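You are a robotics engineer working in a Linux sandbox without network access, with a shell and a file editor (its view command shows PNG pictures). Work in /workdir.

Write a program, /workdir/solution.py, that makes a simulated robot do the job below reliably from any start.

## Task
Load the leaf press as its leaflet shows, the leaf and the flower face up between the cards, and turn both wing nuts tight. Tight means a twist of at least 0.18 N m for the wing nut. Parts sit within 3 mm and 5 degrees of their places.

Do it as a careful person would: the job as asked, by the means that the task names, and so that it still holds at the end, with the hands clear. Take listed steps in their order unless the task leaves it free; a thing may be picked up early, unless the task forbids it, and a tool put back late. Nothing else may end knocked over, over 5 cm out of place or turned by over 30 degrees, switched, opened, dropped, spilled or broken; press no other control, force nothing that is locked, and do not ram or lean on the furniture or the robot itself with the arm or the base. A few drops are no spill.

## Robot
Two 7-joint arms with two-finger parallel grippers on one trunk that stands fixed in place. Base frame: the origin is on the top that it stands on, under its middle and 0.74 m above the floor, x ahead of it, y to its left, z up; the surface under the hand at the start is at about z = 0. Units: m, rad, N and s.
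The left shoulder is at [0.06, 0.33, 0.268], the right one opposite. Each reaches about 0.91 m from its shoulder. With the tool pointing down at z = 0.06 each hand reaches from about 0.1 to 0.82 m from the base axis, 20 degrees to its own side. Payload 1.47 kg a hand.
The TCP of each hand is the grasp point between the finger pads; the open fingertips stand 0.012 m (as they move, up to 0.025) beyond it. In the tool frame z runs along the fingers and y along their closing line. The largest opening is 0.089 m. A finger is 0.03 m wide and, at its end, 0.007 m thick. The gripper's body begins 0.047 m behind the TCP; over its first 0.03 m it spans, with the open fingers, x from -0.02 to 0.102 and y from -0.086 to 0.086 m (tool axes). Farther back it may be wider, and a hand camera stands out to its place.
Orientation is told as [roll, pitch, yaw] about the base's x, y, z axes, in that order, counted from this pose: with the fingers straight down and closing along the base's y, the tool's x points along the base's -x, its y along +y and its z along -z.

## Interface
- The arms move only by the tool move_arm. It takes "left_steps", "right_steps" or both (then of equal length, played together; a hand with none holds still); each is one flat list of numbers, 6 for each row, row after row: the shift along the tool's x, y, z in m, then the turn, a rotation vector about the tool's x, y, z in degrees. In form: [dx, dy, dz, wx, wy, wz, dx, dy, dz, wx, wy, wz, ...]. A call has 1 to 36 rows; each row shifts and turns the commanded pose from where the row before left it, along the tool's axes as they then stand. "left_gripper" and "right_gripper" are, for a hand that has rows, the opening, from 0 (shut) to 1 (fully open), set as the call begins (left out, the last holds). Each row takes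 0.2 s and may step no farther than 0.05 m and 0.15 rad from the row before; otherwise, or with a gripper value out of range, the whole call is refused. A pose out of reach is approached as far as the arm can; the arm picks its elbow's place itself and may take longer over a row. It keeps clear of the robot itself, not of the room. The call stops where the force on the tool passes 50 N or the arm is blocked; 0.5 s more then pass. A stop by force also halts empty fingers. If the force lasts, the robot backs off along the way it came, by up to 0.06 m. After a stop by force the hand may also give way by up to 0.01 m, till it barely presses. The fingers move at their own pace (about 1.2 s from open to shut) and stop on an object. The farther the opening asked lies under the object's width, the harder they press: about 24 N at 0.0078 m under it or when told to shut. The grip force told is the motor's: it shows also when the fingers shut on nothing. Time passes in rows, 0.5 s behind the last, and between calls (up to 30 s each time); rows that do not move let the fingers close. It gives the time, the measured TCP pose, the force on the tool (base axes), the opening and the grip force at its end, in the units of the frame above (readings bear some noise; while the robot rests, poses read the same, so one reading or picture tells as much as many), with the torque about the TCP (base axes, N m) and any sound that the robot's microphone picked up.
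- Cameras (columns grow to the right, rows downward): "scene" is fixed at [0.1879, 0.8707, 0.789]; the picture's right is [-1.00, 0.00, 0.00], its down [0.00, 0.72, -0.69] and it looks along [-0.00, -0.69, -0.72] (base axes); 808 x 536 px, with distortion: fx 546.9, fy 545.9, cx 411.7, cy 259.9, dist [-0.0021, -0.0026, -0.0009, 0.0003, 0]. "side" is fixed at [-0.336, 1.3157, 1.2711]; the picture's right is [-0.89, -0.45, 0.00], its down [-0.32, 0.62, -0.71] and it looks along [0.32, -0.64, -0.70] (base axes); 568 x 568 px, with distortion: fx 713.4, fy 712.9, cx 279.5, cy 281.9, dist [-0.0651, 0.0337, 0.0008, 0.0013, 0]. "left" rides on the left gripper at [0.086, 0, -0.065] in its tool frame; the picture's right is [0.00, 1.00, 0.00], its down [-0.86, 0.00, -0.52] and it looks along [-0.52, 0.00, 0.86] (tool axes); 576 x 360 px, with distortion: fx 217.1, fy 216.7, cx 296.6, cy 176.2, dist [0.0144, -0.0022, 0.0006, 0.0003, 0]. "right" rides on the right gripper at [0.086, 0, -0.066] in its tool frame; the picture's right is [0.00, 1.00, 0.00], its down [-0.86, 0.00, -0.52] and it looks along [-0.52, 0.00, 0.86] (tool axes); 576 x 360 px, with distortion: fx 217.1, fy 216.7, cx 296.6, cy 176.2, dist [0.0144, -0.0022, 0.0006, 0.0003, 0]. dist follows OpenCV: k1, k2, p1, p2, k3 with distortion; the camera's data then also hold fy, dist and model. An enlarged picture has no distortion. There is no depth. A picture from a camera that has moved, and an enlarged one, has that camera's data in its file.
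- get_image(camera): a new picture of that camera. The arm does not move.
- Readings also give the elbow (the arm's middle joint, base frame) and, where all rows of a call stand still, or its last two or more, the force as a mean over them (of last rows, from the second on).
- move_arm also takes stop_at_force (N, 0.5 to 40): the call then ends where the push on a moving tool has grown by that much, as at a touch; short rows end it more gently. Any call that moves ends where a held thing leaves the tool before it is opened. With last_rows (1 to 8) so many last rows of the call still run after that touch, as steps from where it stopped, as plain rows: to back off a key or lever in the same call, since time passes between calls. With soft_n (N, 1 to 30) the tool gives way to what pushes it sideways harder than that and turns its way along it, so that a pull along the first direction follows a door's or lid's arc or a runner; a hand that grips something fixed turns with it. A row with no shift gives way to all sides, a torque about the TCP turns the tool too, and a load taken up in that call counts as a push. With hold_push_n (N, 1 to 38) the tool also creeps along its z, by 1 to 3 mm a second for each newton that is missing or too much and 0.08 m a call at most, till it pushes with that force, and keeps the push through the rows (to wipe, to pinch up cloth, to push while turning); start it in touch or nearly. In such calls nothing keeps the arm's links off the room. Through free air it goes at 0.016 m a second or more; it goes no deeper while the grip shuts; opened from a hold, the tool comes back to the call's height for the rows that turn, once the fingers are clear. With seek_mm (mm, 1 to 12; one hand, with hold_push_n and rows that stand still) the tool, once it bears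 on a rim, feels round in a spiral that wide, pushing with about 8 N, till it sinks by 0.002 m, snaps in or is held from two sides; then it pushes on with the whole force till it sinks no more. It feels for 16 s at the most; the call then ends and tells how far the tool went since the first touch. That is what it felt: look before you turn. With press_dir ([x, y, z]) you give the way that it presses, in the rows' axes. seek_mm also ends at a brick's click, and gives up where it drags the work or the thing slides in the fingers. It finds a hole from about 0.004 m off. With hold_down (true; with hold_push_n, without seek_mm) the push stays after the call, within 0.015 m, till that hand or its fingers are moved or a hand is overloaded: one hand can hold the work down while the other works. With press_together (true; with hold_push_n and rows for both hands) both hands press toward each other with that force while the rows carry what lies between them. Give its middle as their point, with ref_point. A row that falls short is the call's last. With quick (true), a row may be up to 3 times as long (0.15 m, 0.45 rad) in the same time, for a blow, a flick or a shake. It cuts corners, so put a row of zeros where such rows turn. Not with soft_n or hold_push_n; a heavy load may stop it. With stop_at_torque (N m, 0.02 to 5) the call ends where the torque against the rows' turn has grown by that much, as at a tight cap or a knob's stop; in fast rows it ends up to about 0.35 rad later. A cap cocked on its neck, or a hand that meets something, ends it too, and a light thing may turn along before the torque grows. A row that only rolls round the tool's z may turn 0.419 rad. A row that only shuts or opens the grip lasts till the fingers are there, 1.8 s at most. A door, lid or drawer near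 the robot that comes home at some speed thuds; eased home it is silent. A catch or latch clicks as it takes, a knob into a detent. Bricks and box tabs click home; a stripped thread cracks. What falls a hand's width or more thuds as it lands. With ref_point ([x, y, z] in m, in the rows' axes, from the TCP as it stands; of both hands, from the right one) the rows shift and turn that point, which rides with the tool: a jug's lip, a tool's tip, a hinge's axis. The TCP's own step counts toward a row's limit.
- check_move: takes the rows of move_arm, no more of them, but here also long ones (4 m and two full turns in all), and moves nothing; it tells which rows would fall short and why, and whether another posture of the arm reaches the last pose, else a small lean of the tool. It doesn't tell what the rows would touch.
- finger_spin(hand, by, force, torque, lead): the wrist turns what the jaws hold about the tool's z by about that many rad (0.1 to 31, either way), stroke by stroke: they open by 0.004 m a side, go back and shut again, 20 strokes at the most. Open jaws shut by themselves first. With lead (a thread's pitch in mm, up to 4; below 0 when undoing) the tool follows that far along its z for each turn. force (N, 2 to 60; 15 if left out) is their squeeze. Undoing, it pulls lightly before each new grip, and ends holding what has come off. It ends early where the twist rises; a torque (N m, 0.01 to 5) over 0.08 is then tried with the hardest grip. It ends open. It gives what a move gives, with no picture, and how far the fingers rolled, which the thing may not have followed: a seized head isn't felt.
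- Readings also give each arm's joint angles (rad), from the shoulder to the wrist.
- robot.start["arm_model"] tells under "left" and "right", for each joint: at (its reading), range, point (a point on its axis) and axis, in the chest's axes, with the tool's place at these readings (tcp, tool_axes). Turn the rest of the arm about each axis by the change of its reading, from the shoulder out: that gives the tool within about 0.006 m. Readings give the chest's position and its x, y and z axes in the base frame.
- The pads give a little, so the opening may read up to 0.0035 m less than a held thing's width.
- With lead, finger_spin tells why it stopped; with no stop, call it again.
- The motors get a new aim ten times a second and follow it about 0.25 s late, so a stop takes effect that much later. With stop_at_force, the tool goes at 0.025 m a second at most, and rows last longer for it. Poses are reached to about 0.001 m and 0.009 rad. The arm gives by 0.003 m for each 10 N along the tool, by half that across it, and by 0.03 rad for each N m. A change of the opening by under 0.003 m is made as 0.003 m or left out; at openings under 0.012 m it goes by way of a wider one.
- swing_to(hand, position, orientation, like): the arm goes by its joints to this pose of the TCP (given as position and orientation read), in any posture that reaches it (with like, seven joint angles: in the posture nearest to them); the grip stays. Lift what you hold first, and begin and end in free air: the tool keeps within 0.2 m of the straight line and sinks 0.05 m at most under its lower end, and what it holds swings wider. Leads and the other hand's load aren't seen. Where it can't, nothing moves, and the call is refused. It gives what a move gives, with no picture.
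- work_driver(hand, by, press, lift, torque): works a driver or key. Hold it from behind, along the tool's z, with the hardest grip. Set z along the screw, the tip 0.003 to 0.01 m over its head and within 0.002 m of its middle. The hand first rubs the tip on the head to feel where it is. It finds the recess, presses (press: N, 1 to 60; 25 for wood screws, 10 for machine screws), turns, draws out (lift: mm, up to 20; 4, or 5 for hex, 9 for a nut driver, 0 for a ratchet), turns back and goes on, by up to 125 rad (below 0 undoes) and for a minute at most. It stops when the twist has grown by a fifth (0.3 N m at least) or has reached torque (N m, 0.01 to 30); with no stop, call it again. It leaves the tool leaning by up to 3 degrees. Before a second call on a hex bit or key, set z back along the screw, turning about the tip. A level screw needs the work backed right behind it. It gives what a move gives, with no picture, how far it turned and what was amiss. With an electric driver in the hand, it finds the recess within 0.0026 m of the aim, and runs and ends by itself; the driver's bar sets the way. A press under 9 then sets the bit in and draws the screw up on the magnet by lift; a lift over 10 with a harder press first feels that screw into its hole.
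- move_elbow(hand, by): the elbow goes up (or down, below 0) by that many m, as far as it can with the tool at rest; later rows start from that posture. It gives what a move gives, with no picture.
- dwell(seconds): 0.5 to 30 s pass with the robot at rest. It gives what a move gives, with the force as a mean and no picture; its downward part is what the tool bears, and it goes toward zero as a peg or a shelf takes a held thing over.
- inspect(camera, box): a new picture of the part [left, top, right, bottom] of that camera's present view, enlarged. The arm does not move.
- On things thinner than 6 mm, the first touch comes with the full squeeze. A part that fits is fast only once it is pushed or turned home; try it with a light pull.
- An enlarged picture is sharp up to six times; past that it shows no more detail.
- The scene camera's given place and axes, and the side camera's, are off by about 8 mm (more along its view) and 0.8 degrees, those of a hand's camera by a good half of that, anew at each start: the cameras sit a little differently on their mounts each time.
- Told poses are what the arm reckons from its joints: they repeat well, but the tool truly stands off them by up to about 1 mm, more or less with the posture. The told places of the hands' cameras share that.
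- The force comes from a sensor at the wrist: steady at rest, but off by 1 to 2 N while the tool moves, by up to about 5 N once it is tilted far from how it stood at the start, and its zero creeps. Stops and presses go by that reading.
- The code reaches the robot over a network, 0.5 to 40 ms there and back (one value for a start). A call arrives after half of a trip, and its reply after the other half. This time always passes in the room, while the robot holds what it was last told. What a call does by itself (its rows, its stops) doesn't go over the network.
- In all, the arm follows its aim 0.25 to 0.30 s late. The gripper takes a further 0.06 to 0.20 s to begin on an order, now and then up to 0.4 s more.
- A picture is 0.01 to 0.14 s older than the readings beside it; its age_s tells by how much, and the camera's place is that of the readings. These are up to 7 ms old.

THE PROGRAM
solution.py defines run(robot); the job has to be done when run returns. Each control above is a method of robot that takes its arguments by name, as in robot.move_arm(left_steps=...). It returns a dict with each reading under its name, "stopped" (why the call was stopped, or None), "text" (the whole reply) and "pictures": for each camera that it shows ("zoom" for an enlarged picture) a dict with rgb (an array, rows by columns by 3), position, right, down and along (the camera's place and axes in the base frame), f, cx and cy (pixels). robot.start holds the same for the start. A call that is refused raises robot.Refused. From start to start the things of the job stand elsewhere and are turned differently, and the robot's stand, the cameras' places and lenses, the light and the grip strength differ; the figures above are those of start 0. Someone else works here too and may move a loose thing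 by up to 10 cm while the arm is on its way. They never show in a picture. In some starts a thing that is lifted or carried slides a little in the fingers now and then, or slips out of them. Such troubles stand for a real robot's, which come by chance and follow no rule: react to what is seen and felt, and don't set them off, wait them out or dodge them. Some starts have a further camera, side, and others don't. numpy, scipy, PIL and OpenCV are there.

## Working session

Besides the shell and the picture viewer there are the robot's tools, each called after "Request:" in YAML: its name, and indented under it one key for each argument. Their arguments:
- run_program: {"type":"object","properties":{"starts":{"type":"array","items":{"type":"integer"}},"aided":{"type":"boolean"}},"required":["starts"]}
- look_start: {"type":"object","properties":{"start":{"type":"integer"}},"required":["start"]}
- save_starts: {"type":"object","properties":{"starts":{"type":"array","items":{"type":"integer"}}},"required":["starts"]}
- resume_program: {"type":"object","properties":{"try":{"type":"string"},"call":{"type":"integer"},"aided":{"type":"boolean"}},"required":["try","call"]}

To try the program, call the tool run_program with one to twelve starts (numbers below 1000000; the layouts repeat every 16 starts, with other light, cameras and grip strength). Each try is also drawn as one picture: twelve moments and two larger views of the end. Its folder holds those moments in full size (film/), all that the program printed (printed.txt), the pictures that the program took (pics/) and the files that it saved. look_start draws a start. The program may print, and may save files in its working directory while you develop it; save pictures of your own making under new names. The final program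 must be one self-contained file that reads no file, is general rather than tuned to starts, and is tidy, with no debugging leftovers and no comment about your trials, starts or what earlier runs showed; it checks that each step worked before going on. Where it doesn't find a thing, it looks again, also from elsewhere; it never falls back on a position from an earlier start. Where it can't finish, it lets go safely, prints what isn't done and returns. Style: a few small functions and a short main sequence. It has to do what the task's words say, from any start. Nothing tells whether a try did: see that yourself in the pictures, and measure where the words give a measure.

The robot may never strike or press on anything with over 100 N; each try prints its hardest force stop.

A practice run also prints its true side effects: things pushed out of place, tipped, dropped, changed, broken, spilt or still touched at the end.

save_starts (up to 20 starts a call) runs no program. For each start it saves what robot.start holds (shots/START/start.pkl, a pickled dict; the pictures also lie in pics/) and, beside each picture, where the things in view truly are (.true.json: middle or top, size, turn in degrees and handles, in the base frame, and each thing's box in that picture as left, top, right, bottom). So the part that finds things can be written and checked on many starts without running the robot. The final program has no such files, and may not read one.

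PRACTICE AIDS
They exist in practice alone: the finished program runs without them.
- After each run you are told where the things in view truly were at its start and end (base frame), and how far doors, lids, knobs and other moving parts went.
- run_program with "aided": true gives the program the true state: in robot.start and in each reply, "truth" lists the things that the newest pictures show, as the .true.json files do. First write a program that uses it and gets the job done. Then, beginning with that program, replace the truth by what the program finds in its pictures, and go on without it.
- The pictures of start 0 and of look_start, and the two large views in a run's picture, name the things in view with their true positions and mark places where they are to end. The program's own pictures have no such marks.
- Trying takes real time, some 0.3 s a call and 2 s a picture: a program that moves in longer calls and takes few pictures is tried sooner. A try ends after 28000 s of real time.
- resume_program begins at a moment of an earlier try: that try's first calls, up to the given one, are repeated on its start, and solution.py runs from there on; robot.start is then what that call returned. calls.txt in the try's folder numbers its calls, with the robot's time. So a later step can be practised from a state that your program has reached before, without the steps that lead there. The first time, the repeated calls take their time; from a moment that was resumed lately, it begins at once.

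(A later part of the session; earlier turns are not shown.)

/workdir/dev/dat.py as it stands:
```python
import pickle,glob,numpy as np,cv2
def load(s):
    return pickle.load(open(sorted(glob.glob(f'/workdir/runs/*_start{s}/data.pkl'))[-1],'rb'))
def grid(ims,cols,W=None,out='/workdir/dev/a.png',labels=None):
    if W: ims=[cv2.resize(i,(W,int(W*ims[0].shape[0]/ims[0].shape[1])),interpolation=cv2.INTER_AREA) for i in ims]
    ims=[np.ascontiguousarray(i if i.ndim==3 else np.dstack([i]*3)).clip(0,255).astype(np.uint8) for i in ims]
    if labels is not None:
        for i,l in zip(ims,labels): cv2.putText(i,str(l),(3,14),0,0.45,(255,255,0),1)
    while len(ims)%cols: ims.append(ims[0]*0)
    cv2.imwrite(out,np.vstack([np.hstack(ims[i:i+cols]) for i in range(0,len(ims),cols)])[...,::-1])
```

```bash
cd /workdir; cat dev/src/d_job.py
```

```text
# ---------------------------------------------------------------- the workplace

class Bench:
    """The arms and what is known of the things on the table."""

    def __init__(self, robot):
        self.arms = [Arm(robot, "left"), Arm(robot, "right")]
        self.things = []  # what lies about loose
        self.slots = []  # where layers lay on their rests
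        self.press = self.leaflets = None
        self.stack = []
        self.tight = []  # the ends of the press (1, -1) whose nuts are done
        self.tried = Counter()
        self.surveys = 0

    @property
    def stack_top(self):
        return SIZE["base"][2] + sum(SIZE[kind][2] for kind in self.stack)

    def stud(self, end):
        return apply(self.press.pose, (end * STUD_X, 0, STUD_TOP - SIZE["base"][2]))

    def loose(self, kind):
        """The things of a kind that are not yet part of the press."""
        if kind == "nut":
            def fitted(pose):
                return pose[2, 3] > 0.03 and any(apart(pose, flat(*self.stud(end))) < 0.03 for end in self.tight)
        else:
            def fitted(pose):
                return self.stack[-1:] == [kind] and apart(pose, self.press.pose) < 0.03
        return [thing for thing in self.things if thing.kind == kind and not fitted(thing.pose)]

    def slot_of(self, slab):
        """The slot of the rests on which the thing lies squarely, if any."""
        return next((slot for slot in self.slots if slab.kind != "nut" and apart(slot, slab.pose) < 0.012
                     and abs(slot[:3, 0] @ slab.pose[:3, 0]) > 0.99), None)

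    def use(self, arm):
        for other in self.arms:
            if other is not arm:
                other.park()

    def gaps(self, points, skip=None):
        """How far the points stay from the leaflets and from each known thing."""
        beside = abs(points[:, 1:2] - self.leaflets[:, 1]) < 0.03
        ahead = np.where(beside, self.leaflets[:, 0], 1).min(1) + 0.5 * points[:, 2] - points[:, 0]
        blocks = [(flat(*nut_middle(thing.pose)), NUT_BLOCK) if thing.kind == "nut" else (thing.pose, SIZE[thing.kind])
                  for thing in self.things if thing is not skip]
        if skip is not self.press:
            blocks.append((flat(0, 0, self.stack_top - SIZE["base"][2]) @ self.press.pose, SIZE["base"]))
            blocks += [(flat(*self.stud(end)), NUT_BLOCK if end in self.tight else (0.006, 0.006)) for end in (1, -1)]
        gaps = [ahead.min()]
        for pose, size in blocks:
            top = 0.01 if size is NUT_BLOCK else 0
            gaps.append((np.c_[abs(apply(inv(pose), points)[:, :2]), apply(inv(pose), points)[:, 2]]
                         - (size[0] / 2, size[1] / 2, top)).max(1).min())
        return np.array(gaps)

    def crowding(self, pose, opening, skip=None):
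        """A cost for how near the hand comes to other things at this pose."""
        gaps = self.gaps(apply(pose, hand_points(opening)), skip)
        return np.maximum(0.018 - gaps, 0).sum() + 4 * np.maximum(-gaps, 0).sum()

    def choose(self, options, purpose):
        """Of (cost, poses, plan) take the cheapest whose poses one arm reaches, and clear the way for that arm.
        Choices that were made before for the same purpose count as dearer."""
        ranked = []
        for (cost, poses, plan), arm in product(options, self.arms):
            twists, radii = [abs(arm.twist(pose)) for pose in poses], np.array([arm.radius(pose) for pose in poses])
            if max(twists) < 2.85 and radii.max() < 0.71:
                key = (purpose, arm.side, *np.round(split(poses[0]) / (0.03, 0.03, 1, 0.7, 0.2, 0.2)))
                cost += 0.002 * max(twists) + 0.02 * abs(radii - 0.42).max() + 0.002 * arm.parked
                cost += 0.1 * max(0.25 - min(norm(pose[:2, 3] - arm.foot * (1, -1)) for pose in poses), 0)
                ranked.append((cost + 0.004 * self.tried[key], key, arm, poses, plan))
        for _, key, arm, poses, plan in sorted(ranked, key=lambda item: item[0])[:120]:
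            self.use(arm)
            if all(arm.reaches(pose) for pose in poses):
                self.tried[key] += 1
                log('choose',purpose,arm.side,_,split(poses[0]))
                return arm, plan
        raise Mishap(f"no hand reaches to {purpose}")


def survey(bench):
    """Look over the table from high up, each time from other places, and list what lies there."""
    x, shift, lean = ((0.36, 0, 0.17), (0.4, 0.09, 0.22), (0.31, -0.07, 0.17))[bench.surveys % 3]
    bench.surveys += 1
    views = []
    for arm in bench.arms:
        bench.use(arm)
        for y in (0.05, 0.3, 0.55):
            arm.travel(hand(x, arm.sign * y + shift, SURVEY_HEIGHT - 0.02, 0, lean), SURVEY_HEIGHT - 0.02)
            arm.grip(FULL_OPENING)
            views.append(arm.look())
        arm.table_tone = table_tone(views[-3:])
    for arm in bench.arms:
        if not arm.calibrated:
            calibrate(bench, arm, find_slabs(views, "card", (0.017,), 0.75))
    find_press(bench, views)
    list_things(bench, views)
    if bench.leaflets is None:
        bench.leaflets = find_leaflets(views)
        bench.slots = [flat(*thing.pose[:2, 3], REST_TOP, yaw_of(thing.pose)) for thing in bench.things
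                       if thing.kind not in ("board", "nut")]
        sideways = [thing.pose[1, 3] for thing in bench.things + [bench.press]]
        for arm in bench.arms:
            arm.lane_span = (min(sideways) + 0.1, max(sideways) - 0.1)
    log('survey',' '.join('%s %.2f(%d,%d,%d)'%(s.kind,getattr(s,'score',0),*s.pose[:2,3]*1e3,np.degrees(yaw_of(s.pose))) for s in bench.things+[bench.press]))


def find_press(bench, views):
    """Find the bare base, or the top layer near to where the press stood. If it is hidden, it has not moved."""
    kind = (["base"] + bench.stack)[-1]
    slabs = [slab for slab in find_slabs(views, kind, (bench.stack_top,), 0.75) if slab.kind == kind
             and (bench.press is None or apart(slab.pose, bench.press.pose) < 0.12)]
    if slabs:
        pose = flat(*slabs[0].pose[:2, 3], SIZE["base"][2], yaw_of(slabs[0].pose))
        bench.press = Thing("base", facing(pose, bench.press.pose[:3, 0] if bench.stack else (1, 0, 0)))
    elif bench.press is None:
        raise Mishap("the press base was not seen")


def list_things(bench, views):
    """List the layers and nuts that are still wanted. Later on they may lie aslant or on one another."""
    if bench.slots:
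        low, high = bench.arms[0].lane_span
        slabs = [slab for slab in find_slabs(views, "card", (0.017, 0.045), 0.58) if low - 0.22 < slab.pose[1, 3] < high + 0.22]
    else:
        slabs = find_slabs(views, "card", (0.017,), 0.75)
    nuts = [nut for nut in find_nuts(views, bench.press, bench.stack_top)
            if not any(slab.kind == "flower" and covers(slab, nut.pose, 0) for slab in slabs)
            and abs(nut.pose[1, 3] - bench.press.pose[1, 3]) < 0.33]
    nuts += [thing for thing in bench.things if thing.kind == "nut" and thing.pose[2, 3] > 0.03
             and all(apart(thing.pose, nut.pose) > 0.022 for nut in nuts)]
    bench.things = slabs + sorted(nuts, key=lambda nut: apart(nut.pose, bench.press.pose))
    wanted = Counter(ORDER[len(bench.stack):] + ("nut",) * (2 - len(bench.tight)))
    bench.things = [thing for kind, count in wanted.items() for thing in bench.loose(kind)[:count]]


def calibrate(bench, arm, slabs):
    """Find how the hand's camera truly sits, by looking at a card or blotter from all sides."""
    slabs = [slab for slab in slabs if slab.kind in ("card", "leaf", "flower")][:5]
    if not slabs:
        raise Mishap("no card was seen")
    slab = min(slabs, key=lambda slab: abs(arm.radius(slab.pose) - 0.42) + 0.1 * (slab.kind != "card"))
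    pose = flat(*slab.pose[:2, 3], REST_TOP + SIZE[slab.kind][2], yaw_of(slab.pose))
    bench.use(arm)
    views = []
    poses = [pose @ hand(0, 0, 0, turn) @ flat(-back, 0, -height) for turn in np.arange(4) * PI / 2
             for back, height in (((0, 0.08), (0.01, 0.16)) if round(turn / PI * 2) % 2 == 0 else ((0.06, 0.13),))]
    for goal in sorted(poses, key=lambda goal: round(arm.twist(goal), 1)):
        if abs(arm.twist(goal)) < 2.85 and arm.reaches(goal):
            arm.travel(goal)
            views.append(arm.look(pose, SLAB_VIEW))
    if len(views) < 3:
        raise Mishap("the card cannot be seen from enough sides")
    arm.mount, arm.calibrated = solve_mount(views, Thing(slab.kind, pose)), True


def persist(bench, what, step, *arguments):
    """Repeat a step until it reports that it is done; after a mishap let go, and look over the table again."""
    look_again = False
    for _ in range(TRIES):
        try:
            if look_again:
                let_go(bench)
                survey(bench)
            look_again = False
            if step(bench, *arguments):
                log('DONE',what,bench.arms[0].state['t'],bench.arms[1].state['t'])
                checkpoint(bench)
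                return
        except Mishap as mishap:
            print(f"{what}: {str(mishap)[:90]}") if "test" not in str(mishap) else None; log("MISHAP",what,mishap)
            look_again = True
    raise Unfinished(what)


def let_go(bench):
    """Put back what a hand still holds, and lift the hands clear."""
    for arm in bench.arms:
        origin, arm.taken_from = arm.taken_from, None
        if origin is not None and arm.holds():
            put_down(arm, origin)
        elif not arm.parked:
            if arm.read("gripper_force") > 4:
                arm.ease()
                arm.grip(arm.read("grip_width") + 0.008)
            arm.retreat()


# ---------------------------------------------------------------- taking and putting

def take(arm, goal, width, spare, margin=0.012):
    """Bring the open fingers down to the goal and close them on something of this width. They may stop short
    of the goal by the spare distance, on whatever it lies on; just above the table they feel for it."""
    arm.grip(min(width + margin, FULL_OPENING))
    approach = goal[:3, 2]
    arm.go(rigid(-0.07 * approach) @ goal)
    if arm.feel(0.04 * approach, 6, 0.004):
        raise Mishap("something is in the hand's way")
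    arm.settle(rigid(-0.03 * approach) @ goal)
    growth = fingertip(width) - fingertip(width + margin)
    probe = (growth + 0.004) * (apply(goal, hand_points(width))[:, 2].min() < 0.0025)
    short = arm.feel((0.03 + probe) * approach)
    if short > probe + spare:
        raise Mishap("the fingers came down on something")
    if short:
        arm.go(rigid(-max(growth - 0.0004, 0.001) * approach) @ arm.aim)
    arm.grip(max(width - 0.006, 0))
    arm.follow([arm.aim])
    log('took',arm.read('grip_width'),arm.read('gripper_force'),short,probe,arm.read('contact_force'))
    if not arm.holds() or abs(arm.read("grip_width") - width) > 0.004:
        raise Mishap("the fingers did not close on the part")
    arm.taken_from = arm.pose()


def carry(arm, goal):
    """Take the load to the goal: a nut over all the rest, a layer over the studs, the base just off the table."""
    width = arm.read("grip_width")
    arm.travel(goal, NUT_CARRY_HEIGHT if width < 0.04 else CARRY_HEIGHT if width < 0.065 else 0)
    if not arm.holds():
        raise Mishap("the part slipped out")


def release(arm):
    arm.taken_from = None
    arm.grip(arm.read("grip_width") + 0.012)
    arm.rise(max(CARRY_HEIGHT - arm.aim[2, 3], 0.04))


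def put_down(arm, goal):
    """Carry the load over the goal, lower it until it is there or touches, and let go."""
    carry(arm, flat(0, 0, 0.03) @ goal)
    arm.feel((0, 0, -0.03), 4)
    release(arm)


def slab_grasps(slab):
    """(cost, hand pose in the slab's frame) for ways to take a slab by its long edges where it lies."""
    _, width, thickness = SIZE[slab.kind]
    leans = (0, 0.26, -0.26) + ((0.52, -0.45) if thickness > 0.01 else ())
    for offset, lean, azimuth in product((0, 0.03, -0.03, 0.06, -0.06), leans, (0, PI)):
        grasp = hand(offset, 0, -GRIP_DEPTH, azimuth, lean) @ flat(0, 0, -fingertip(width))
        lost = max(-apply(slab.pose @ grasp, hand_points(width))[:, 2].min(), 0)
        if lost < GRIP_DEPTH - 0.0015 and abs(slab.pose[2, 1]) < 0.45:
            yield 0.15 * abs(offset) + 0.03 * abs(lean), flat(0, 0, lost) @ grasp


def is_plain(grasp):
    return abs(grasp[0, 3]) < 1e-6 and abs(grasp[0, 2]) < 1e-6


def lookout(goal):
    """Where the hand stands to look at what it will take at the goal."""
    return goal @ flat(0, 0, -0.11)


def sight_slab(bench, arm, slab, goal):
    """Measure the slab's pose from above the goal."""
    arm.travel(lookout(goal))
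    arm.grip(FULL_OPENING)
    pose = fit_lying(arm.look(slab.pose, SLAB_VIEW), slab)
    if pose is None:
        raise Mishap(f"the {slab.kind} is not where it was")
    slab.pose = pose


def take_slab(bench, arm, slab, grasp):
    """Look at the slab from close by, take it and lift it."""
    for _ in range(3):
        before = slab.pose
        sight_slab(bench, arm, slab, before @ grasp)
        if apart(before, slab.pose) < 0.008 and before[:3, 2] @ slab.pose[:3, 2] > 0.995:
            break
    goal = slab.pose @ grasp
    lowest = apply(goal, hand_points(SIZE[slab.kind][1]))[:, 2].min()
    take(arm, flat(0, 0, max(-lowest, 0)) @ goal, SIZE[slab.kind][1], 0.002)
    arm.rise(0.02 if slab is bench.press else 0.06 - apply(slab.pose, slab_outline(slab.kind))[:, 2].min())


def shift_slab(bench, slab, places):
    """Move a slab to the best of (cost, pose) that can be reached, taking it wherever the fingers find room."""
    opening = SIZE[slab.kind][1] + 0.012
    options = [(cost + place_cost + bench.crowding(slab.pose @ grasp, opening, slab)
                + bench.crowding(place @ grasp, opening, slab),
                [slab.pose @ grasp, lookout(slab.pose @ grasp), place @ grasp], (grasp, place))
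               for cost, grasp in slab_grasps(slab) for place_cost, place in places]
    arm, (grasp, place) = bench.choose(options, f"shift the {slab.kind}")
    take_slab(bench, arm, slab, grasp)
    put_down(arm, place @ inv(slab.pose) @ arm.taken_from)
    slab.pose = place


# ---------------------------------------------------------------- the press

def cramped(bench, pose):
    """By how much a press at this pose stands too near to the arms' columns or the trunk for the hands to work."""
    studs = apply(pose, [(STUD_X, 0, 0), (-STUD_X, 0, 0)])[:, :2]
    return max(0.16 - norm(studs, axis=1).min(),
               *[max(0.225 - arm.radius(pose), 0.2 - norm(studs - arm.foot, axis=1).min()) for arm in bench.arms], 0)


def make_room(bench):
    """Move the base a little if it stands where the hands cannot work on it."""
    if cramped(bench, bench.press.pose) < 0.02:
        return True
    places = []
    for dx, dy, turn in product(np.arange(-0.02, 0.11, 0.01), np.arange(-0.08, 0.09, 0.01), np.linspace(-0.42, 0.42, 7)):
        pose = flat(dx, dy, 0) @ bench.press.pose @ flat(0, 0, 0, turn)
        if cramped(bench, pose) < 0.018:
            gaps = bench.gaps(apply(pose, slab_outline("base")), bench.press)
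            if gaps.min() > 0.012:
                places.append((cramped(bench, pose) + np.maximum(0.035 - gaps, 0).sum() + 0.01 * abs(turn)
                               + 0.2 * np.hypot(dx, dy) + 0.05 * (np.hypot(dx, dy) > 0.043), pose))
    if not places:
        return True
    places = sorted(places, key=lambda item: item[0])[:3]
    log('room',[(c,p[:2,3],yaw_of(p)) for c,p in places])
    shift_slab(bench, bench.press, places)
    bench.press.pose = facing(bench.press.pose, (1, 0, 0))
    return True


def sight_stud(bench, arm, end, reach):
    """Look at a stud's tip from where the hand stands, and shift the press's pose to match."""
    stud = flat(*bench.stud(end))
    tip = find_disc(arm.look(stud, [2 * reach + 0.008] * 2), stud, STUD_TIP_RADIUS, reach)
    if tip is None:
        raise Mishap("the stud is not where it was")
    bench.press.pose = rigid(tip - stud[:3, 3]) @ bench.press.pose


def sight_press(bench, arm, azimuth):
    """Measure the press's pose by the stud under the camera and the base's long edges. Gives the view."""
    press = bench.press
    arm.travel(hand(*press.pose[:2, 3], LOOK_HEIGHT - 0.02, azimuth))
    arm.grip(FULL_OPENING)
    view = arm.look(press.pose, SLAB_VIEW)
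    end = 1 if arm.aim[:3, 0] @ press.pose[:3, 0] > 0 else -1
    sight_stud(bench, arm, end, 0.016)

    def about_stud(yaw):
        return flat(*bench.stud(end)[:2], SIZE["base"][2], yaw) @ flat(-end * STUD_X, 0, 0)

    match, pose = max((fit_slab(view, about_stud(yaw_of(press.pose) + turn), SIZE["base"], (0, 1, 0, 0, 0, 1), (0.0015,) * 2)
                       for turn in np.linspace(-0.07, 0.07, 15)), key=lambda item: item[0])
    press.pose = about_stud(yaw_of(pose))
    log('press',match,press.pose[:2,3],np.degrees(yaw_of(press.pose)),(inv(pose)@press.pose)[1,3]*1e3)
    if match < 0.35:
        raise Mishap("the base's edges are not clear")
    return view


def seat_of(bench, kind):
    """The pose of the next layer once it lies in the press."""
    return flat(0, 0, bench.stack_top + SIZE[kind][2] - SIZE["base"][2]) @ bench.press.pose


def layer_is_in(bench, kind):
    """Whether the layer lies on top of the stack with both studs through it."""
    over = [(0, [bench.press.pose @ hand(0, 0, LOOK_HEIGHT - SIZE["base"][2], turn)], turn) for turn in (0, PI)]
    arm, turn = bench.choose(over, f"check layer {len(bench.stack) + 1}")
    view = sight_press(bench, arm, yaw_of(bench.press.pose) + turn)
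    seat = seat_of(bench, kind)
    match, pose = fit_slab(view, seat, SIZE[kind], (1, 1, 1, 0, 0, 1), (0.002, 0.0015), bright=False)
    log('check',classify(view,seat).kind,match,(inv(seat)@pose)[:3,3]*1e3)
    return classify(view, seat).kind == kind and match > 0.4 and norm(pose[:3, 3] - seat[:3, 3]) < 0.005


def pose_in_hand(arm, kind, guess):
    """The pose of the held layer in the tool frame, from its long edges and the hole under the camera."""
    end = np.sign(guess[0, 0])
    view = arm.look(arm.pose() @ guess @ flat(end * 0.06, 0, 0), (0.1, 0.08))
    match, pose = fit_slab(view, view.tool @ guess, (0.26, *SIZE[kind][1:]), (0, 1, 1, 0, 1, 1), (0.008, 0.004, 0.002), False)
    hole = find_disc(view, pose @ flat(end * STUD_X, 0, 0), HOLE_RADIUS, 0.015, hole=True)
    log('in hand',match,(inv(guess)@inv(view.tool)@pose)[:3,3]*1e3,Rotation.from_matrix((inv(guess)@inv(view.tool)@pose)[:3,:3]).as_rotvec()*1e3)
    if match < 0.5 or hole is None:
        raise Mishap(f"the {kind} does not sit right in the fingers")
    return inv(view.tool) @ pose @ flat(apply(inv(pose), hole)[0] - end * STUD_X, 0, 0)


def thread_layer(bench, arm, kind, seat, held):
    """Lower the held layer over the studs until it or the fingertips meet the stack, and let go."""
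    drop = STUD_TOP + 0.008 - bench.stack_top
    hover = flat(0, 0, drop) @ seat
    carry(arm, hover @ inv(held))
    for _ in range(3):
        held = pose_in_hand(arm, kind, held)
        arm.settle(hover @ inv(held))
        height = arm.feel((0, 0, -drop - 0.004), 4) - 0.004
        log('lowered',height,arm.read('contact_force'),arm.read('moment'))
        if -0.003 < height < 0.0065:
            release(arm)
            return
        arm.go(hover @ inv(held))
    raise Mishap(f"the {kind} does not go over the studs")


def drags(bench, slab):
    """(cost, poses, plan) for drawing a slab a short way with a fingertip: downhill, and into the open."""
    level = flat(*slab.pose[:2, 3], SIZE[slab.kind][2], yaw_of(slab.pose))
    for angle, turn in product(np.arange(8) * PI / 4, (0, PI)):
        shift = flat(*level[:3, :2] @ (0.045 * np.cos(angle), 0.045 * np.sin(angle)))
        touch = hand(*slab.pose[:3, 3] + (0, 0, fingertip(0)), yaw_of(level) + turn)
        hemmed = np.maximum(0.03 - bench.gaps(apply(shift @ level, slab_outline(slab.kind)), slab), 0).sum()
        cost = 0.07 + 0.3 * hemmed - shift[:3, 3] @ slab.pose[:3, 2]
        yield cost, [touch, lookout(touch), shift @ touch], (drag_slab, slab, touch, shift)


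def drag_slab(bench, arm, slab, touch, shift):
    arm.travel(lookout(touch))
    arm.grip(0)
    arm.go(flat(0, 0, 0.035) @ touch)
    if not arm.feel((0, 0, -0.045), 3):
        raise Mishap(f"the fingertip did not meet the {slab.kind}")
    arm.follow([rigid(share * shift[:3, 3]) @ arm.aim for share in np.linspace(0, 1, 30)], hold_push_n=5)
    log('dragged',split(arm.pose()),arm.read('contact_force'))
    arm.rise(0.07)
    slab.pose = shift @ flat(*slab.pose[:2, 3], 0.01, yaw_of(slab.pose))


def restage(bench, arm, slab):
    """Lay a slab on a free slot of the rests, where it can be taken by its middle."""
    free = [flat(0, 0, SIZE[slab.kind][2]) @ slot for slot in bench.slots if apart(slot, slab.pose) > 0.01]
    places = [(max(0.26 - min(other.radius(slot) for other in bench.arms), 0) / 5, slot @ flat(0, 0, 0, turn))
              for slot in free for turn in (0, PI) if bench.gaps(apply(slot, slab_outline(slab.kind)), slab).min() > 0]
    shift_slab(bench, slab, places)


def load_slab(bench, arm, slab, grasp, turn):
    """Take the slab by its middle and lower it over the studs."""
    sight_press(bench, arm, split(seat_of(bench, slab.kind) @ flat(0, 0, 0, turn) @ grasp)[3])
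    take_slab(bench, arm, slab, grasp)
    bench.things.remove(slab)
    bench.tried[slab.kind, len(bench.stack)] += 1
    thread_layer(bench, arm, slab.kind, seat_of(bench, slab.kind) @ flat(0, 0, 0, turn), inv(arm.taken_from) @ slab.pose)
    if not layer_is_in(bench, slab.kind):
        raise Mishap(f"the {slab.kind} does not lie in the press")
    bench.stack.append(slab.kind)


def loadings(bench, slab):
    """(cost, poses, plan) for taking a slab to the press, or else to a better place first."""
    hides_press = any(covers(bench.press, flat(*point), 0) for point in apply(slab.pose, slab_outline(slab.kind)))
    for cost, grasp in slab_grasps(slab):
        cost += bench.crowding(slab.pose @ grasp, SIZE[slab.kind][1] + 0.012, slab)
        poses = [slab.pose @ grasp, lookout(slab.pose @ grasp)]
        if is_plain(grasp) and not hides_press:
            for turn, extra in ((0, 0), (PI, 0.05 * (slab.kind in ("leaf", "flower")))):
                goal = seat_of(bench, slab.kind) @ flat(0, 0, 0, turn) @ grasp
                yield cost + extra, poses + [goal, lookout(goal)], (load_slab, slab, grasp, turn)
        elif len([thing for thing in bench.things if bench.slot_of(thing) is not None]) < len(bench.slots):
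            yield cost + 0.003, poses, (restage, slab)


def add_layer(bench, kind):
    """Work toward the next layer lying in the press. One that has fallen comes before those on the rests."""
    count = len(bench.stack)
    strays = [slab for slab in bench.loose(kind) if bench.slot_of(slab) is None]
    if bench.tried[kind, count] and all(apart(slab.pose, bench.press.pose) < 0.02 for slab in strays):
        with suppress(*[Mishap] * len(strays)):
            if layer_is_in(bench, kind):
                bench.stack.append(kind)
                bench.things = [thing for thing in bench.things if thing not in strays]
                return True
    for slab in strays[:1]:
        goals = [hand(*slab.pose[:2, 3], 0.035, yaw_of(slab.pose) + turn) for turn in (0, PI)]
        arm, goal = bench.choose([(0, [lookout(goal)], goal) for goal in goals], f"look at the {kind}")
        sight_slab(bench, arm, slab, goal)
    options = [option for slab in strays[:1] or bench.loose(kind) for option in loadings(bench, slab)]
    options += [option for slab in strays[:1] for option in drags(bench, slab)]
    if not options:
        raise Mishap(f"no {kind} was seen")
    arm, (action, *details) = bench.choose(options, f"take layer {count + 1}")
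    log('action',action.__name__)
    action(bench, arm, *details)
    return len(bench.stack) > count
```

```bash
cd /workdir; cat dev/src/e_nuts.py dev/src/f_main.py dev/src/z_debug.py dev/src/m_drop.py dev/src/m_t.py; cat dev/case.txt; cat dev/ed.py dev/lg.sh dev/dl.sh dev/off.py
```

```text
# ---------------------------------------------------------------- the wing nuts

def overlook(point, azimuth):
    """Where the hand stands for its camera to look almost straight down on a point."""
    return hand(point[0], point[1], max(point[2] + 0.06, 0.1), azimuth) @ flat(-0.068, 0, 0)


def look_down(bench, point, purpose, azimuths=np.arange(8) * PI / 4):
    """Bring a hand's camera over the point."""
    goals = [overlook(point, azimuth) for azimuth in azimuths]
    arm, goal = bench.choose([(bench.crowding(goal, 0.04), [goal], goal) for goal in goals], purpose)
    arm.travel(goal)
    return arm


def sight_nut(bench, arm, nut):
    place = nut_middle(nut.pose)
    levels = (bench.stack_top,) if place[2] > 0.035 else (0, REST_TOP)
    try:
        nut.pose = fit_nut(arm.look(flat(*place), (0.08, 0.08)), place, levels)
    except Mishap:
        bench.things = [thing for thing in bench.things if thing is not nut]
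        raise


def take_nut(bench, arm, nut, grasp, width, margin):
    """Look at the nut once more with the hand turned as it will take it, and take it."""
    before = nut.pose
    arm.travel(overlook(nut_middle(before), split(before @ grasp)[3]))
    sight_nut(bench, arm, nut)
    if before[:3, 2] @ nut.pose[:3, 2] < 0.9:
        raise Mishap("the nut lies otherwise than before")
    nut.pose = facing(nut.pose, before[:3, 0])
    take(arm, nut.pose @ grasp, width, 0.003, margin)
    arm.rise(0.03)


def stand_nut_up(bench, nut):
    """Take a lying nut by its wing tips and tip it onto its hub on the top board. Where the camera has no room
    on the wings' side, the nut is only laid there, turned a better way."""
    if nut.pose[2, 1] < 0:
        nut.pose = nut.pose @ flat(0, 0, 0, PI)
    lying = nut.pose @ rigid(turn=(-PI / 2, 0, 0)) @ flat(0, 0, fingertip(NUT_SPAN) - 0.0055, -PI / 2)
    middle, options = flat(*bench.press.pose[:2, 3], bench.stack_top), []
    for ahead, turn, lean, extra in ((0.0225, 0, 1.1, 0), (0.0135, PI, 0, 0.1)):
        grasp = inv(nut.pose) @ lying @ hand(ahead, 0, 0, turn)
        for azimuth in np.arange(12) * PI / 6:
            held = hand(0, 0, 0, azimuth, lean) @ inv(grasp)
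            low = apply(held, np.vstack(nut_pieces()))[:, 2].min()
            goal = middle @ flat(-held[0, 3], -held[1, 3], -low - 0.001) @ held @ grasp
            cost = extra + bench.crowding(nut.pose @ grasp, NUT_SPAN + 0.011, nut) + bench.crowding(goal, NUT_SPAN)
            look = overlook(nut_middle(nut.pose), split(nut.pose @ grasp)[3])
            options.append((cost, [nut.pose @ grasp, look, goal, flat(0, 0, 0.04) @ goal], (grasp, goal)))
    arm, (grasp, goal) = bench.choose(options, "stand a nut up")
    take_nut(bench, arm, nut, grasp, NUT_SPAN, 0.011)
    put_down(arm, goal)
    nut.pose = middle


def wing_grasp(azimuth):
    """The hand's pose, in an upright nut's frame, with its fingers on the faces of the wings."""
    return hand(0, 0, HUB_HEIGHT + 0.0015 + fingertip(0.014), azimuth)


def strokes(bench, end, azimuth):
    """(cost, poses, azimuth) for a half turn of a hand over a stud that begins at the azimuth."""
    poses = [flat(*bench.stud(end)[:2], bench.stack_top) @ wing_grasp(azimuth - turn) for turn in np.linspace(0, PI, 5)]
    return sum(bench.crowding(pose, 0.044, bench.press) for pose in poses), poses, azimuth


def start_nut(bench, nut, end):
    """Take an upright nut and set it on the tip of a stud."""
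    options = [(cost + bench.crowding(nut.pose @ wing_grasp(turn), 0.01, nut),
                [nut.pose @ wing_grasp(turn), overlook(nut_middle(nut.pose), yaw_of(nut.pose) + turn),
                 overlook(bench.stud(end), azimuth - PI / 2), *poses], (turn, azimuth))
               for cost, poses, azimuth in [strokes(bench, end, azimuth) for azimuth in np.arange(16) * PI / 8]
               for turn in (0, PI)]
    arm, (turn, azimuth) = bench.choose(options, "set a nut on")
    take_nut(bench, arm, nut, wing_grasp(turn), WING_THICKNESS, 0.007)
    held = inv(arm.taken_from) @ nut.pose
    log('held',held[:3,3]*1e3)
    carry(arm, overlook(bench.stud(end), azimuth - PI / 2))
    sight_stud(bench, arm, end, 0.024)
    above = hand(*bench.stud(end), azimuth) @ flat(-held[0, 3], 0, -held[2, 3] - 0.004)
    arm.go(flat(0, 0, 0.01) @ above)
    arm.settle(above)
    weight = arm.read("contact_force")[2]
    arm.feel((0, 0, -0.009), 3, 0.001)
    for _ in range(2):
        arm.follow([arm.yielding()] * 5, hold_push_n=9)
    sunk = above[2, 3] - arm.pose()[2, 3] - 0.004
    log('sunk',sunk,arm.read('contact_force'),TRUTH(arm))
    if not 0.0017 < sunk < 0.0055 and not catches(arm, weight):
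        raise Mishap("the nut does not sit on the stud")
    arm.taken_from = None
    return arm, azimuth, []


def catches(arm, weight):
    """Whether the held nut, given a quarter turn, holds on to the stud under a light pull."""
    arm.follow([arm.aim @ flat(0, 0, 0, angle) for angle in np.linspace(0, PI / 2, 12)], hold_push_n=9, stop_at_torque=0.09)
    arm.ease()
    arm.rise(0.004)
    caught = arm.read("contact_force")[2] < weight - 1.2
    log('catch',weight,arm.read('contact_force'))
    arm.rise(-0.004 if caught else 0.01)
    return caught


def regrip_nut(bench, end):
    """Take hold of a nut that already sits on the stud. Gives the arm and its azimuth, or None if the stud is bare."""
    nut = Thing("nut", flat(*bench.stud(end)[:2], bench.stack_top))
    arm = look_down(bench, bench.stud(end), "look at a stud")
    try:
        sight_nut(bench, arm, nut)
    except Mishap:
        return None
    with suppress(Mishap):
        sight_stud(bench, arm, end, 0.02)
    if apart(nut.pose, flat(*bench.stud(end))) > 0.009 or nut.pose[2, 2] < 0.5:
        return None
    bench.press.pose = flat(*(nut.pose[:3, 3] - bench.stud(end))[:2], 0) @ bench.press.pose
    options = [strokes(bench, end, yaw_of(nut.pose) + turn) for turn in (0, PI)]
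    arm, azimuth = bench.choose(options, "take a nut on its stud")
    goal = flat(*bench.stud(end)[:2], bench.stack_top) @ wing_grasp(azimuth)
    arm.travel(lookout(goal))
    take(arm, goal, WING_THICKNESS, 0.009, 0.007)
    arm.taken_from = None
    return arm, azimuth, [0.0]


def half_turn(arm, azimuth, twists):
    """Turn the held nut until the hand stands half a turn from the azimuth; True as soon as the nut is tight.
    Once it bites, the steps get short, their twists are listed, and a firmer push keeps the loose press still."""
    def remaining():
        return wrap(split(arm.pose())[3] - azimuth + PI / 2) + PI / 2

    while remaining() > 0.03:
        if twists and arm.read("contact_force")[2] < 20:
            for push in (17, 25, 25):
                arm.follow([arm.yielding()] * 4, hold_push_n=push)
        step = min(remaining(), 0.08 if twists else 0.4)
        arm.follow([arm.yielding() @ flat(0, 0, 0, step * share) for share in (1 / 3, 2 / 3, 1, 1, 1)],
                   hold_push_n=25 if twists else 13)
        twist = arm.read("moment")[2] - arm.idle_moment
        if twists or twist > 0.08:
            twists.append(twist)
            log('  step',remaining(),twist,arm.read('contact_force'),TRUTH(arm))
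        if len(twists) > 2 and np.mean(twists[-3:]) > (TIGHT_TWIST if len(twists) < 16 else LEAST_TWIST):
            return True
        if len(twists) > 3 and max(twists[-4:]) < 0.06:
            twists.clear()
        if len(twists) > 22:
            raise Mishap("the nut does not get tight")
    return False


def screw_down(bench, arm, azimuth, twists):
    """Turn the held nut down in half turns from the azimuth until it is tight on the top board."""
    heights = []
    while len(heights) < 6 or heights[-1] < heights[-6] - PITCH / 2:
        before = arm.pose()[:2, 3]
        tight = half_turn(arm, azimuth, twists)
        log('stroke',split(arm.pose())[:4],arm.read('contact_force'),arm.read('moment')[2],arm.idle_moment,TRUTH(arm))
        if not arm.holds():
            raise Mishap("the fingers lost the nut")
        arm.ease()
        heights.append(arm.pose()[2, 3])
        if tight:
            release(arm)
            if heights[-1] - wing_grasp(0)[2, 3] > bench.stack_top + 0.0025:
                raise Mishap("the nut jams above the board")
            return
        start = hand(*(before + arm.pose()[:2, 3]) / 2, heights[-1], azimuth)
        arm.grip(0.044)
        arm.follow([start @ flat(0, 0, 0, angle) for angle in np.linspace(PI, 0, 9)])
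        arm.settle(start)
        arm.grip(0)
    raise Mishap("the nut does not run down the thread")


def add_nut(bench, end):
    """Put a nut on the stud at this end of the press and turn it tight."""
    hold = regrip_nut(bench, end) if bench.tried["nut", end] else None
    if hold is None:
        bench.tried["nut", end] = 0
        if not bench.loose("nut"):
            raise Mishap("no wing nut was seen")
        nut = min(bench.loose("nut"), key=lambda nut: apart(nut.pose, bench.press.pose))
        sight_nut(bench, look_down(bench, nut_middle(nut.pose), "look at a nut"), nut)
        if nut.pose[2, 2] < 0.5:
            stand_nut_up(bench, nut)
            return False
        bench.tried["nut", end] += 1
        hold = start_nut(bench, nut, end)
        bench.things.remove(nut)
    screw_down(bench, *hold)
    bench.tight.append(end)
    return True


def first_look(bench):
    for arm in bench.arms:
        arm.park()
    survey(bench)
    return True


def clear_hands(bench):
    let_go(bench)
    for arm in bench.arms:
        arm.park()
    return True


def run(robot):
    bench = Bench(robot)
    try:
        persist(bench, "finding the parts", first_look)
        persist(bench, "making room", make_room)
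        for number, kind in enumerate(ORDER, 1):
            persist(bench, f"layer {number} ({kind})", add_layer, kind)
        for number, end in enumerate((1, -1), 1):
            persist(bench, f"wing nut {number}", add_nut, end)
    except Unfinished as step:
        print(f"Not done: {step} and all after it.")
    with suppress(Mishap, robot.Refused):
        clear_hands(bench)


import pickle, os
np.set_printoptions(precision=4,suppress=True,linewidth=200)
VIEWS=[]
def fmt(a):
    if isinstance(a,(float,np.floating)): return '%.4g'%a
    if isinstance(a,(list,tuple)): return '['+' '.join(fmt(x) for x in a)+']'
    return str(a)
def log(*a):
    with open('log.txt','a') as f: f.write(' '.join(fmt(x) for x in a)+'\n')
def note(arm,options):
    r=arm.state; ex=[l[:200] for l in r['text'].split('\n') if not l.startswith(('t:','left_','right_','chest','stopped')) and 'joints allow' not in l]
    if r['stopped'] or ex or arm.read('elbow')[2]<0.33: log(' *',r['t'],arm.side,split(arm.pose()),arm.read('contact_force'),'elb',arm.read('elbow')[2],(r['stopped'] or '')[:130],ex)
def keep(v):
    VIEWS.append(dict(rgb=v.rgb.astype(np.uint8),f=v.focal,c=v.centre,tool=v.tool,mount=v.arm.mount,side=v.arm.side,tone=v.arm.table_tone,t=v.arm.state['t'])); log('pic',len(VIEWS)-1); pickle.dump(VIEWS[-1],open('v%03d.pkl'%(len(VIEWS)-1),'wb')); return v
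def checkpoint(bench):
    t=max(a.state['t'] for a in bench.arms)
    d={k:v for k,v in bench.__dict__.items() if k not in('arms','things','press')}; d['things']=[(t_.kind,t_.pose) for t_ in bench.things]; d['press']=bench.press.pose
    d['arms']=[{k:v for k,v in a.__dict__.items() if k not in('robot','state')} for a in bench.arms]
    pickle.dump(d,open('cp_%d_%d.pkl'%(len(bench.stack),len(bench.tight)),'wb'))
def restore(robot,path):
    d=pickle.load(open(path,'rb')); b=Bench.__new__(Bench); b.__dict__.update(d); b.things=[Thing(*t) for t in d['things']]; b.press=Thing('base',d['press']); b.arms=[]
    for s in d['arms']:
        a=Arm.__new__(Arm); a.__dict__.update(s); a.robot=robot; a.state=robot.dwell(seconds=0.5); a.resync(); b.arms.append(a)
    return b
def TRUTH(arm):
    p=arm.pose()[:2,3]
    return [(t['centre'][:2], t['yaw']) for t in arm.state.get('truth',[]) if t['name'] == 'press base' or t['name']=='wing nut' and norm(p-t['centre'][:2])<0.03]


DROP = dict(n=Counter(), at=None, bench=None)
_follow, _take = Arm.follow, take
def take(arm, goal, width, *a):
    _take(arm, goal, width, *a)
    b = DROP['bench']; key = (len(b.stack), len(b.tight)); rng = DROP['rng']; DROP['at'] = None
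    if 0.04 < width < 0.06 and SLABS or width < 0.04 and NUTS and arm.pose()[2, 3] < 0.2:
        key += (width < 0.01,)
        if DROP['n'][key] < 1:
            DROP['n'][key] += 1
            d0 = apart(arm.pose(), b.press.pose)
            DROP['at'] = rng.uniform(0.002, 0.15) if rng.random() < 0.65 else rng.uniform(0.002, max(d0, 0.1))
def follow(self, poses, **options):
    b = DROP['bench']
    if DROP['at'] is not None and self.taken_from is not None and not options:
        target = b.press.pose if self.read('grip_width') > 0.01 else flat(*b.stud(-1 if b.tight else 1))
        hit = [i for i, p in enumerate(poses) if apart(p, target) < DROP['at'] and p[2, 3] > 0.07]
        if hit:
            DROP['at'] = None; i = max(hit[0] - 1, 0)
            if i: _follow(self, poses[:i])
            _follow(self, poses[i:i + 4], **{f'{self.side}_gripper': float((self.read('grip_width') + 0.008) / FULL_OPENING)})
            log('DROPPED', self.state['t'], split(self.pose()))
            raise Mishap('test drop')
    return _follow(self, poses, **options)
Arm.follow = follow
SLABS, NUTS = True, False

def run(robot):
    bench = DROP['bench'] = Bench(robot)
    DROP['rng'] = np.random.default_rng(int(robot.start['pictures']['left']['rgb'].sum()))
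    try:
        persist(bench, "finding the parts", first_look)
        persist(bench, "making room", make_room)
        for number, kind in enumerate(ORDER, 1):
            persist(bench, f"L{number}", add_layer, kind)
        for number, end in enumerate((1, -1)[:2 * NUTS], 1):
            persist(bench, f"N{number}", add_nut, end)
    except Unfinished as step:
        print(f"Not done: {step} and all after it.")
def first_look(bench):
    for arm in bench.arms:
        arm.park()
    survey(bench)
    return True


CASES = {'031_start70': ('cp_0_0', (0.2907, 0.0181, 0.0145), 6.4, (0, -1)), '031_start69': ('cp_3_0', (0.2828, -0.1391, 0.0167), -35.8, (0, 1)),
         '030_start53': ('cp_4_0', (0.2881, -0.1532, 0.0195), -22.7, (0, 1)), '031_start67': ('cp_2_0', (0.2676, -0.0871, 0.016), 95.9, (1, 0))}
def run(robot):
    name = open('/workdir/dev/case.txt').read().split()[0]
    cp, c, yaw, out = CASES[name]
    bench = restore(robot, f'/workdir/runs/{name}/{cp}.pkl')
    for a in bench.arms: a.aim = a.pose(); a.parked = a.aim[2, 3] > 0.3; a.taken_from = None; a.table_tone = np.array([4.6, 0.4])
    arm = [a for a in bench.arms if not a.parked][0]
    arm.retreat()
    level = flat(*c, np.radians(yaw))
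    down = level[:3, 1] * np.sign(level[:2, 1] @ out); along = level[:3, 0]
    touch = min([hand(*(np.array(c) - 0.008 * down + (0, 0, fingertip(0) + 0.005)), np.radians(yaw) + t) for t in (0, PI)], key=lambda p: abs(arm.twist(p)))
    def show(w):
        arm.travel(lookout(touch)); arm.grip(FULL_OPENING); v = arm.look(level, SLAB_VIEW); arm.follow([arm.aim])
        print(w, [(t['name'][:5], t['centre'], t['yaw']) for t in arm.state['truth'] if norm(np.array(t['centre'][:2]) - c[:2]) < 0.12 and (t['name'] == 'press base' or norm(np.array(t['centre'][:2]) - c[:2]) < 0.06)])
    show('before')
    arm.grip(0); arm.go(flat(0, 0, 0.035) @ touch); arm.feel((0, 0, -0.05), 3)
    start = arm.aim
    arm.follow([start] * 3, hold_push_n=5)
    start = arm.aim
    s = np.linspace(0, 1, 97)[1:]
    path = [rigid(0.05 * u * down + 0.012 * np.arcsin(np.sin(2 * PI * 4 * u)) / (PI / 2) * along) @ start for u in s]
    for i in range(0, 96, 24):
        z = arm.aim[2, 3] - start[2, 3]
        arm.follow([flat(0, 0, z) @ p for p in path[i:i + 24]], hold_push_n=5)
        print(i, split(arm.pose())[:3], arm.read('contact_force'))
    arm.rise(0.07)
    show('after')
031_start70
def sub(p, old, new):
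    s=open(p).read(); assert s.count(old)==1, (p, old[:60], s.count(old)); open(p,'w').write(s.replace(old,new))
def between(p, a, b, new):
    s=open(p).read(); i=s.index(a); j=s.index(b,i) if b else len(s); open(p,'w').write(s[:i]+new+s[j:])
A,B,C,D,N,F,Z=[f'/workdir/dev/src/{n}.py' for n in ('a_base','b_vision','c_arm','d_job','e_nuts','f_main','z_debug')]
#!/bin/bash
d=$(ls -d /workdir/runs/*_start$1 | tail -1); grep -v '^pic' $d/log.txt | cut -c1-${C:-210}
#!/bin/bash
d=$(ls -d /workdir/runs/*_start$1 | tail -1); awk '/^pic/{p=$2;next} /^(lying|nut|survey)/{printf "p%s ",p} {print}' $d/log.txt | grep -vE '^(stud|hole|mount|press|choose (check|look)|stroke|  step|in hand|lowered| \*.*(as much as was asked|elb [0-9.]+  \[\]))' | sed -E 's/ +/ /g; s/stopped short: stopped in row [0-9]+ \([a-z]+ hand\)//; s/; the commanded pose.*//' | cut -c1-${C:-150}
import sys,glob,pickle,types,numpy as np,cv2
sys.path.insert(0,'/workdir/dev')
src=''.join(open(f'/workdir/dev/src/{n}.py').read() for n in ('a_base','b_vision','c_arm','d_job'))
try: src+=open('/workdir/dev/src/e_nuts.py').read()
except FileNotFoundError: pass
np.set_printoptions(precision=4,suppress=True,linewidth=200)
def fmt(a):
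    if isinstance(a,(float,np.floating)): return '%.4g'%a
    if isinstance(a,(list,tuple)): return '['+' '.join(fmt(x) for x in a)+']'
    return str(a)
QUIET=[False]
def log(*a):
    if not QUIET[0]: print(' '.join(fmt(x) for x in a))
exec(compile(src,'src','exec'))
from dat import grid
def rundir(r): 
    return sorted(glob.glob(f'/workdir/runs/*_start{r}' if isinstance(r,int) else f'/workdir/runs/{r}*'))[-1]
def mkview(d,mount=None):
    v=View.__new__(View); v.rgb=d['rgb'].astype(np.float32); v.focal=d['f']; v.centre=np.array(d['c']); v.tool=d['tool']
    v.arm=types.SimpleNamespace(mount=d['mount'] if mount is None else mount,side=d['side']); return v
import functools
def V0(r,i,mount=None):
    return mkview(pickle.load(open(f'{rundir(r)}/v{i:03d}.pkl','rb')),mount)
@functools.lru_cache(None)
def tone_of(r,side):
    return table_tone([V0(r,i+3*(side=='right')) for i in range(3)])
def V(r,i,mount=None):
    v=V0(r,i,mount); d=pickle.load(open(f'{rundir(r)}/v{i:03d}.pkl','rb'))
    v.arm.table_tone=d['tone'] if d.get('tone') is not None else tone_of(r,v.arm.side); return v
def pix(v,pts):
    s=apply(inv(v.camera),pts); return v.focal*s[...,:2]/s[...,2:]+v.centre
def draw(v,pose,size,im=None,col=(255,0,0)):
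    im=v.rgb.astype(np.uint8).copy() if im is None else im
    p=pix(v,apply(pose,[(a*size[0]/2,b*size[1]/2,0) for a,b in((1,1),(1,-1),(-1,-1),(-1,1))]))
    cv2.polylines(im,[np.round(p*16).astype(np.int32)],True,col,1,cv2.LINE_AA,4); return im
MOUNTS=pickle.load(open('/workdir/dev/mounts.pkl','rb'))
def oldview(p,s,cal=True):
    m=inv(p['tool'])@camera_pose(p)
    return mkview(dict(rgb=p['rgb'],f=p['f'],c=(p['cx'],p['cy']),tool=p['tool'],mount=m@MOUNTS[s,p['side']] if cal else m,side=p['side']))
def truths(d):
    seen={}
    for k,l in d.items():
        for p in (sum(l,[]) if k=='cal' else l):
            for t in p['truth']: seen[t['name'],round(t['centre'][0],2),round(t['centre'][1],2)]=t
    return list(seen.values())
NAMES={'press base':'base','corrugated card':'card','leaf blotter':'leaf','flower blotter':'flower','top board':'board','wing nut':'nut'}
if __name__=='__main__':
    r=sys.argv[1]; r=int(r) if r.isdigit() and (len(r)!=3 or r[0]!='0') else r
    ids=[]
    for a in sys.argv[3:]:
        lo,_,hi=a.partition('-'); ids+=range(int(lo),int(hi or lo)+1)
    cols=int(sys.argv[2]); grid([V(r,i).rgb for i in ids],cols,min(1500//cols,760),labels=ids)
```

Request:
resume_program:
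  try: "031_start70"
  call: 116
  aided: true

```text
start 70: the program ran to its end; ended at 251 s after 23 calls; force stops 0; side effects: none; picture: runs/032_start70/film.png
truly, at the start (base frame, m): press base middle [0.233, 0.06, 0.027], turned -174.0 degrees; corrugated card middle [0.32, 0.296, 0.016], turned -2.0 degrees; leaf blotter middle [0.225, -0.197, 0.016], turned 15.0 degrees; corrugated card middle [0.323, 0.382, 0.016], turned -2.0 degrees; flower blotter middle [0.317, 0.21, 0.016], turned -2.0 degrees; corrugated card middle [0.202, -0.114, 0.016], turned 15.0 degrees; top board middle [0.243, 0.52, 0.017], turned -64.0 degrees; wing nut middle [0.428, 0.102, 0.007], turned -52.0 degrees; wing nut middle [0.359, -0.034, 0.007], turned -18.0 degrees; leaf press leaflet middle [0.588, 0.156, 0.133], turned -99.0 degrees; long slatted rest middle [0.322, 0.339, 0.007], turned -92.0 degrees; mesh screen middle [0.357, 0.761, 0.06], turned 0.0 degrees; mesh screen middle [0.357, 0.797, 0.06], turned 0.0 degrees; mesh screen middle [0.357, 0.833, 0.06], turned 0.0 degrees; short slatted rest middle [0.213, -0.156, 0.007], turned -75.0 degrees; screen stand middle [0.357, 0.815, 0.018], turned -90.0 degrees
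truly, at the end (base frame, m): press base middle [0.232, 0.064, 0.027], turned -174.0 degrees; corrugated card middle [0.32, 0.296, 0.016], turned -2.0 degrees; leaf blotter middle [0.225, -0.197, 0.016], turned 15.0 degrees; corrugated card middle [0.323, 0.382, 0.016], turned -2.0 degrees; flower blotter middle [0.317, 0.21, 0.016], turned -2.0 degrees; corrugated card middle [0.296, 0.023, 0.013], turned 6.0 degrees; top board middle [0.243, 0.52, 0.017], turned -64.0 degrees; wing nut middle [0.428, 0.102, 0.007], turned -52.0 degrees; wing nut middle [0.359, -0.034, 0.007], turned -18.0 degrees; short slatted rest middle [0.213, -0.156, 0.007], turned -75.0 degrees; mesh screen middle [0.357, 0.761, 0.06], turned 0.0 degrees; mesh screen middle [0.357, 0.797, 0.06], turned 0.0 degrees; mesh screen middle [0.357, 0.833, 0.06], turned 0.0 degrees; leaf press leaflet middle [0.588, 0.156, 0.133], turned -99.0 degrees; mesh screen middle [0.357, 0.869, 0.06], turned 0.0 degrees; long slatted rest middle [0.322, 0.339, 0.007], turned -92.0 degrees
before [('press', [0.233, 0.06, 0.027], -174.0), ('corru', [0.29, 0.019, 0.013], 6.0)]
0 [0.2911 0.0132 0.0384] [-1.7, -0.6, 2.4]
24 [0.2925 0.0031 0.0334] [-1.9, -0.4, 3.3]
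48 [ 0.2944 -0.0098  0.0273] [-1.6, -1.0, 2.8]
72 [ 0.2952 -0.0199  0.0242] [-3.1, 0.6, 5.0]
after [('press', [0.232, 0.064, 0.027], -174.0), ('corru', [0.296, 0.023, 0.013], 6.0)]
```

```bash
cd /workdir; python - <<'E'
import json,glob
f=sorted(glob.glob('shots/0/pics/*scene.true.json'))[0]
d=json.load(open(f))
for t in (d if isinstance(d,list) else d.get('things',d)): print(t)
E
python dev/off.py 031_start70 3 0-5
```

```text
{'name': 'press base', 'centre': [0.216, 0.057, 0.027], 'size': [0.21, 0.072, 0.054], 'yaw': 2.0, 'tilt': 0, 'foot_top_z': [0.0, 0.054], 'box': [345, 222, 438, 255]}
{'name': 'corrugated card', 'centre': [0.33, 0.353, 0.016], 'size': [0.2, 0.056, 0.004], 'yaw': 20.0, 'tilt': 0, 'foot_top_z': [0.014, 0.018], 'box': [261, 330, 387, 392]}
{'name': 'leaf blotter', 'centre': [0.254, -0.208, 0.016], 'size': [0.2, 0.056, 0.003], 'yaw': -21.0, 'tilt': 0, 'foot_top_z': [0.014, 0.017], 'box': [341, 144, 428, 176]}
{'name': 'corrugated card', 'centre': [0.3, 0.433, 0.016], 'size': [0.2, 0.056, 0.004], 'yaw': 20.0, 'tilt': 0, 'foot_top_z': [0.014, 0.018], 'box': [270, 370, 405, 441]}
{'name': 'flower blotter', 'centre': [0.359, 0.272, 0.016], 'size': [0.2, 0.056, 0.003], 'yaw': 20.0, 'tilt': 0, 'foot_top_z': [0.014, 0.017], 'box': [253, 294, 372, 350]}
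{'name': 'corrugated card', 'centre': [0.285, -0.127, 0.016], 'size': [0.2, 0.056, 0.004], 'yaw': -21.0, 'tilt': 0, 'foot_top_z': [0.014, 0.018], 'box': [324, 163, 415, 198]}
{'name': 'top board', 'centre': [0.176, 0.526, 0.018], 'size': [0.2, 0.056, 0.012], 'yaw': 174.0, 'tilt': 7, 'foot_top_z': [0.0, 0.036], 'box': [346, 431, 489, 495]}
{'name': 'wing nut', 'centre': [0.423, 0.137, 0.007], 'size': [0.033, 0.014, 0.018], 'yaw': -157.0, 'tilt': 90, 'foot_top_z': [0.0, 0.014], 'box': [281, 262, 299, 273]}
{'name': 'wing nut', 'centre': [0.378, 0.027, 0.007], 'size': [0.033, 0.014, 0.018], 'yaw': -50.0, 'tilt': 90, 'foot_top_z': [0.0, 0.014], 'box': [315, 223, 327, 234]}
{'name': 'leaf press leaflet', 'centre': [0.608, 0.136, 0.133], 'size': [0.42, 0.193, 0.265], 'yaw': -94.0, 'tilt': 0, 'foot_top_z': [0.0, 0.265], 'box': [44, 124, 271, 364]}
{'name': 'long slatted rest', 'centre': [0.315, 0.393, 0.007], 'size': [0.33, 0.134, 0.014], 'yaw': -70.0, 'tilt': 0, 'foot_top_z': [0.0, 0.014], 'box': [271, 297, 396, 498]}
{'name': 'short slatted rest', 'centre': [0.269, -0.167, 0.007], 'size': [0.158, 0.134, 0.014], 'yaw': -111.0, 'tilt': 0, 'foot_top_z': [0.0, 0.014], 'box': [336, 146, 416, 202]}
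{'name': 'mesh screen', 'centre': [0.357, 0.761, 0.06], 'size': [0.118, 0.006, 0.099], 'yaw': 0.0, 'tilt': 0, 'foot_top_z': [0.01, 0.109]}
{'name': 'mesh screen', 'centre': [0.357, 0.797, 0.06], 'size': [0.118, 0.006, 0.099], 'yaw': 0.0, 'tilt': 0, 'foot_top_z': [0.01, 0.109]}
```

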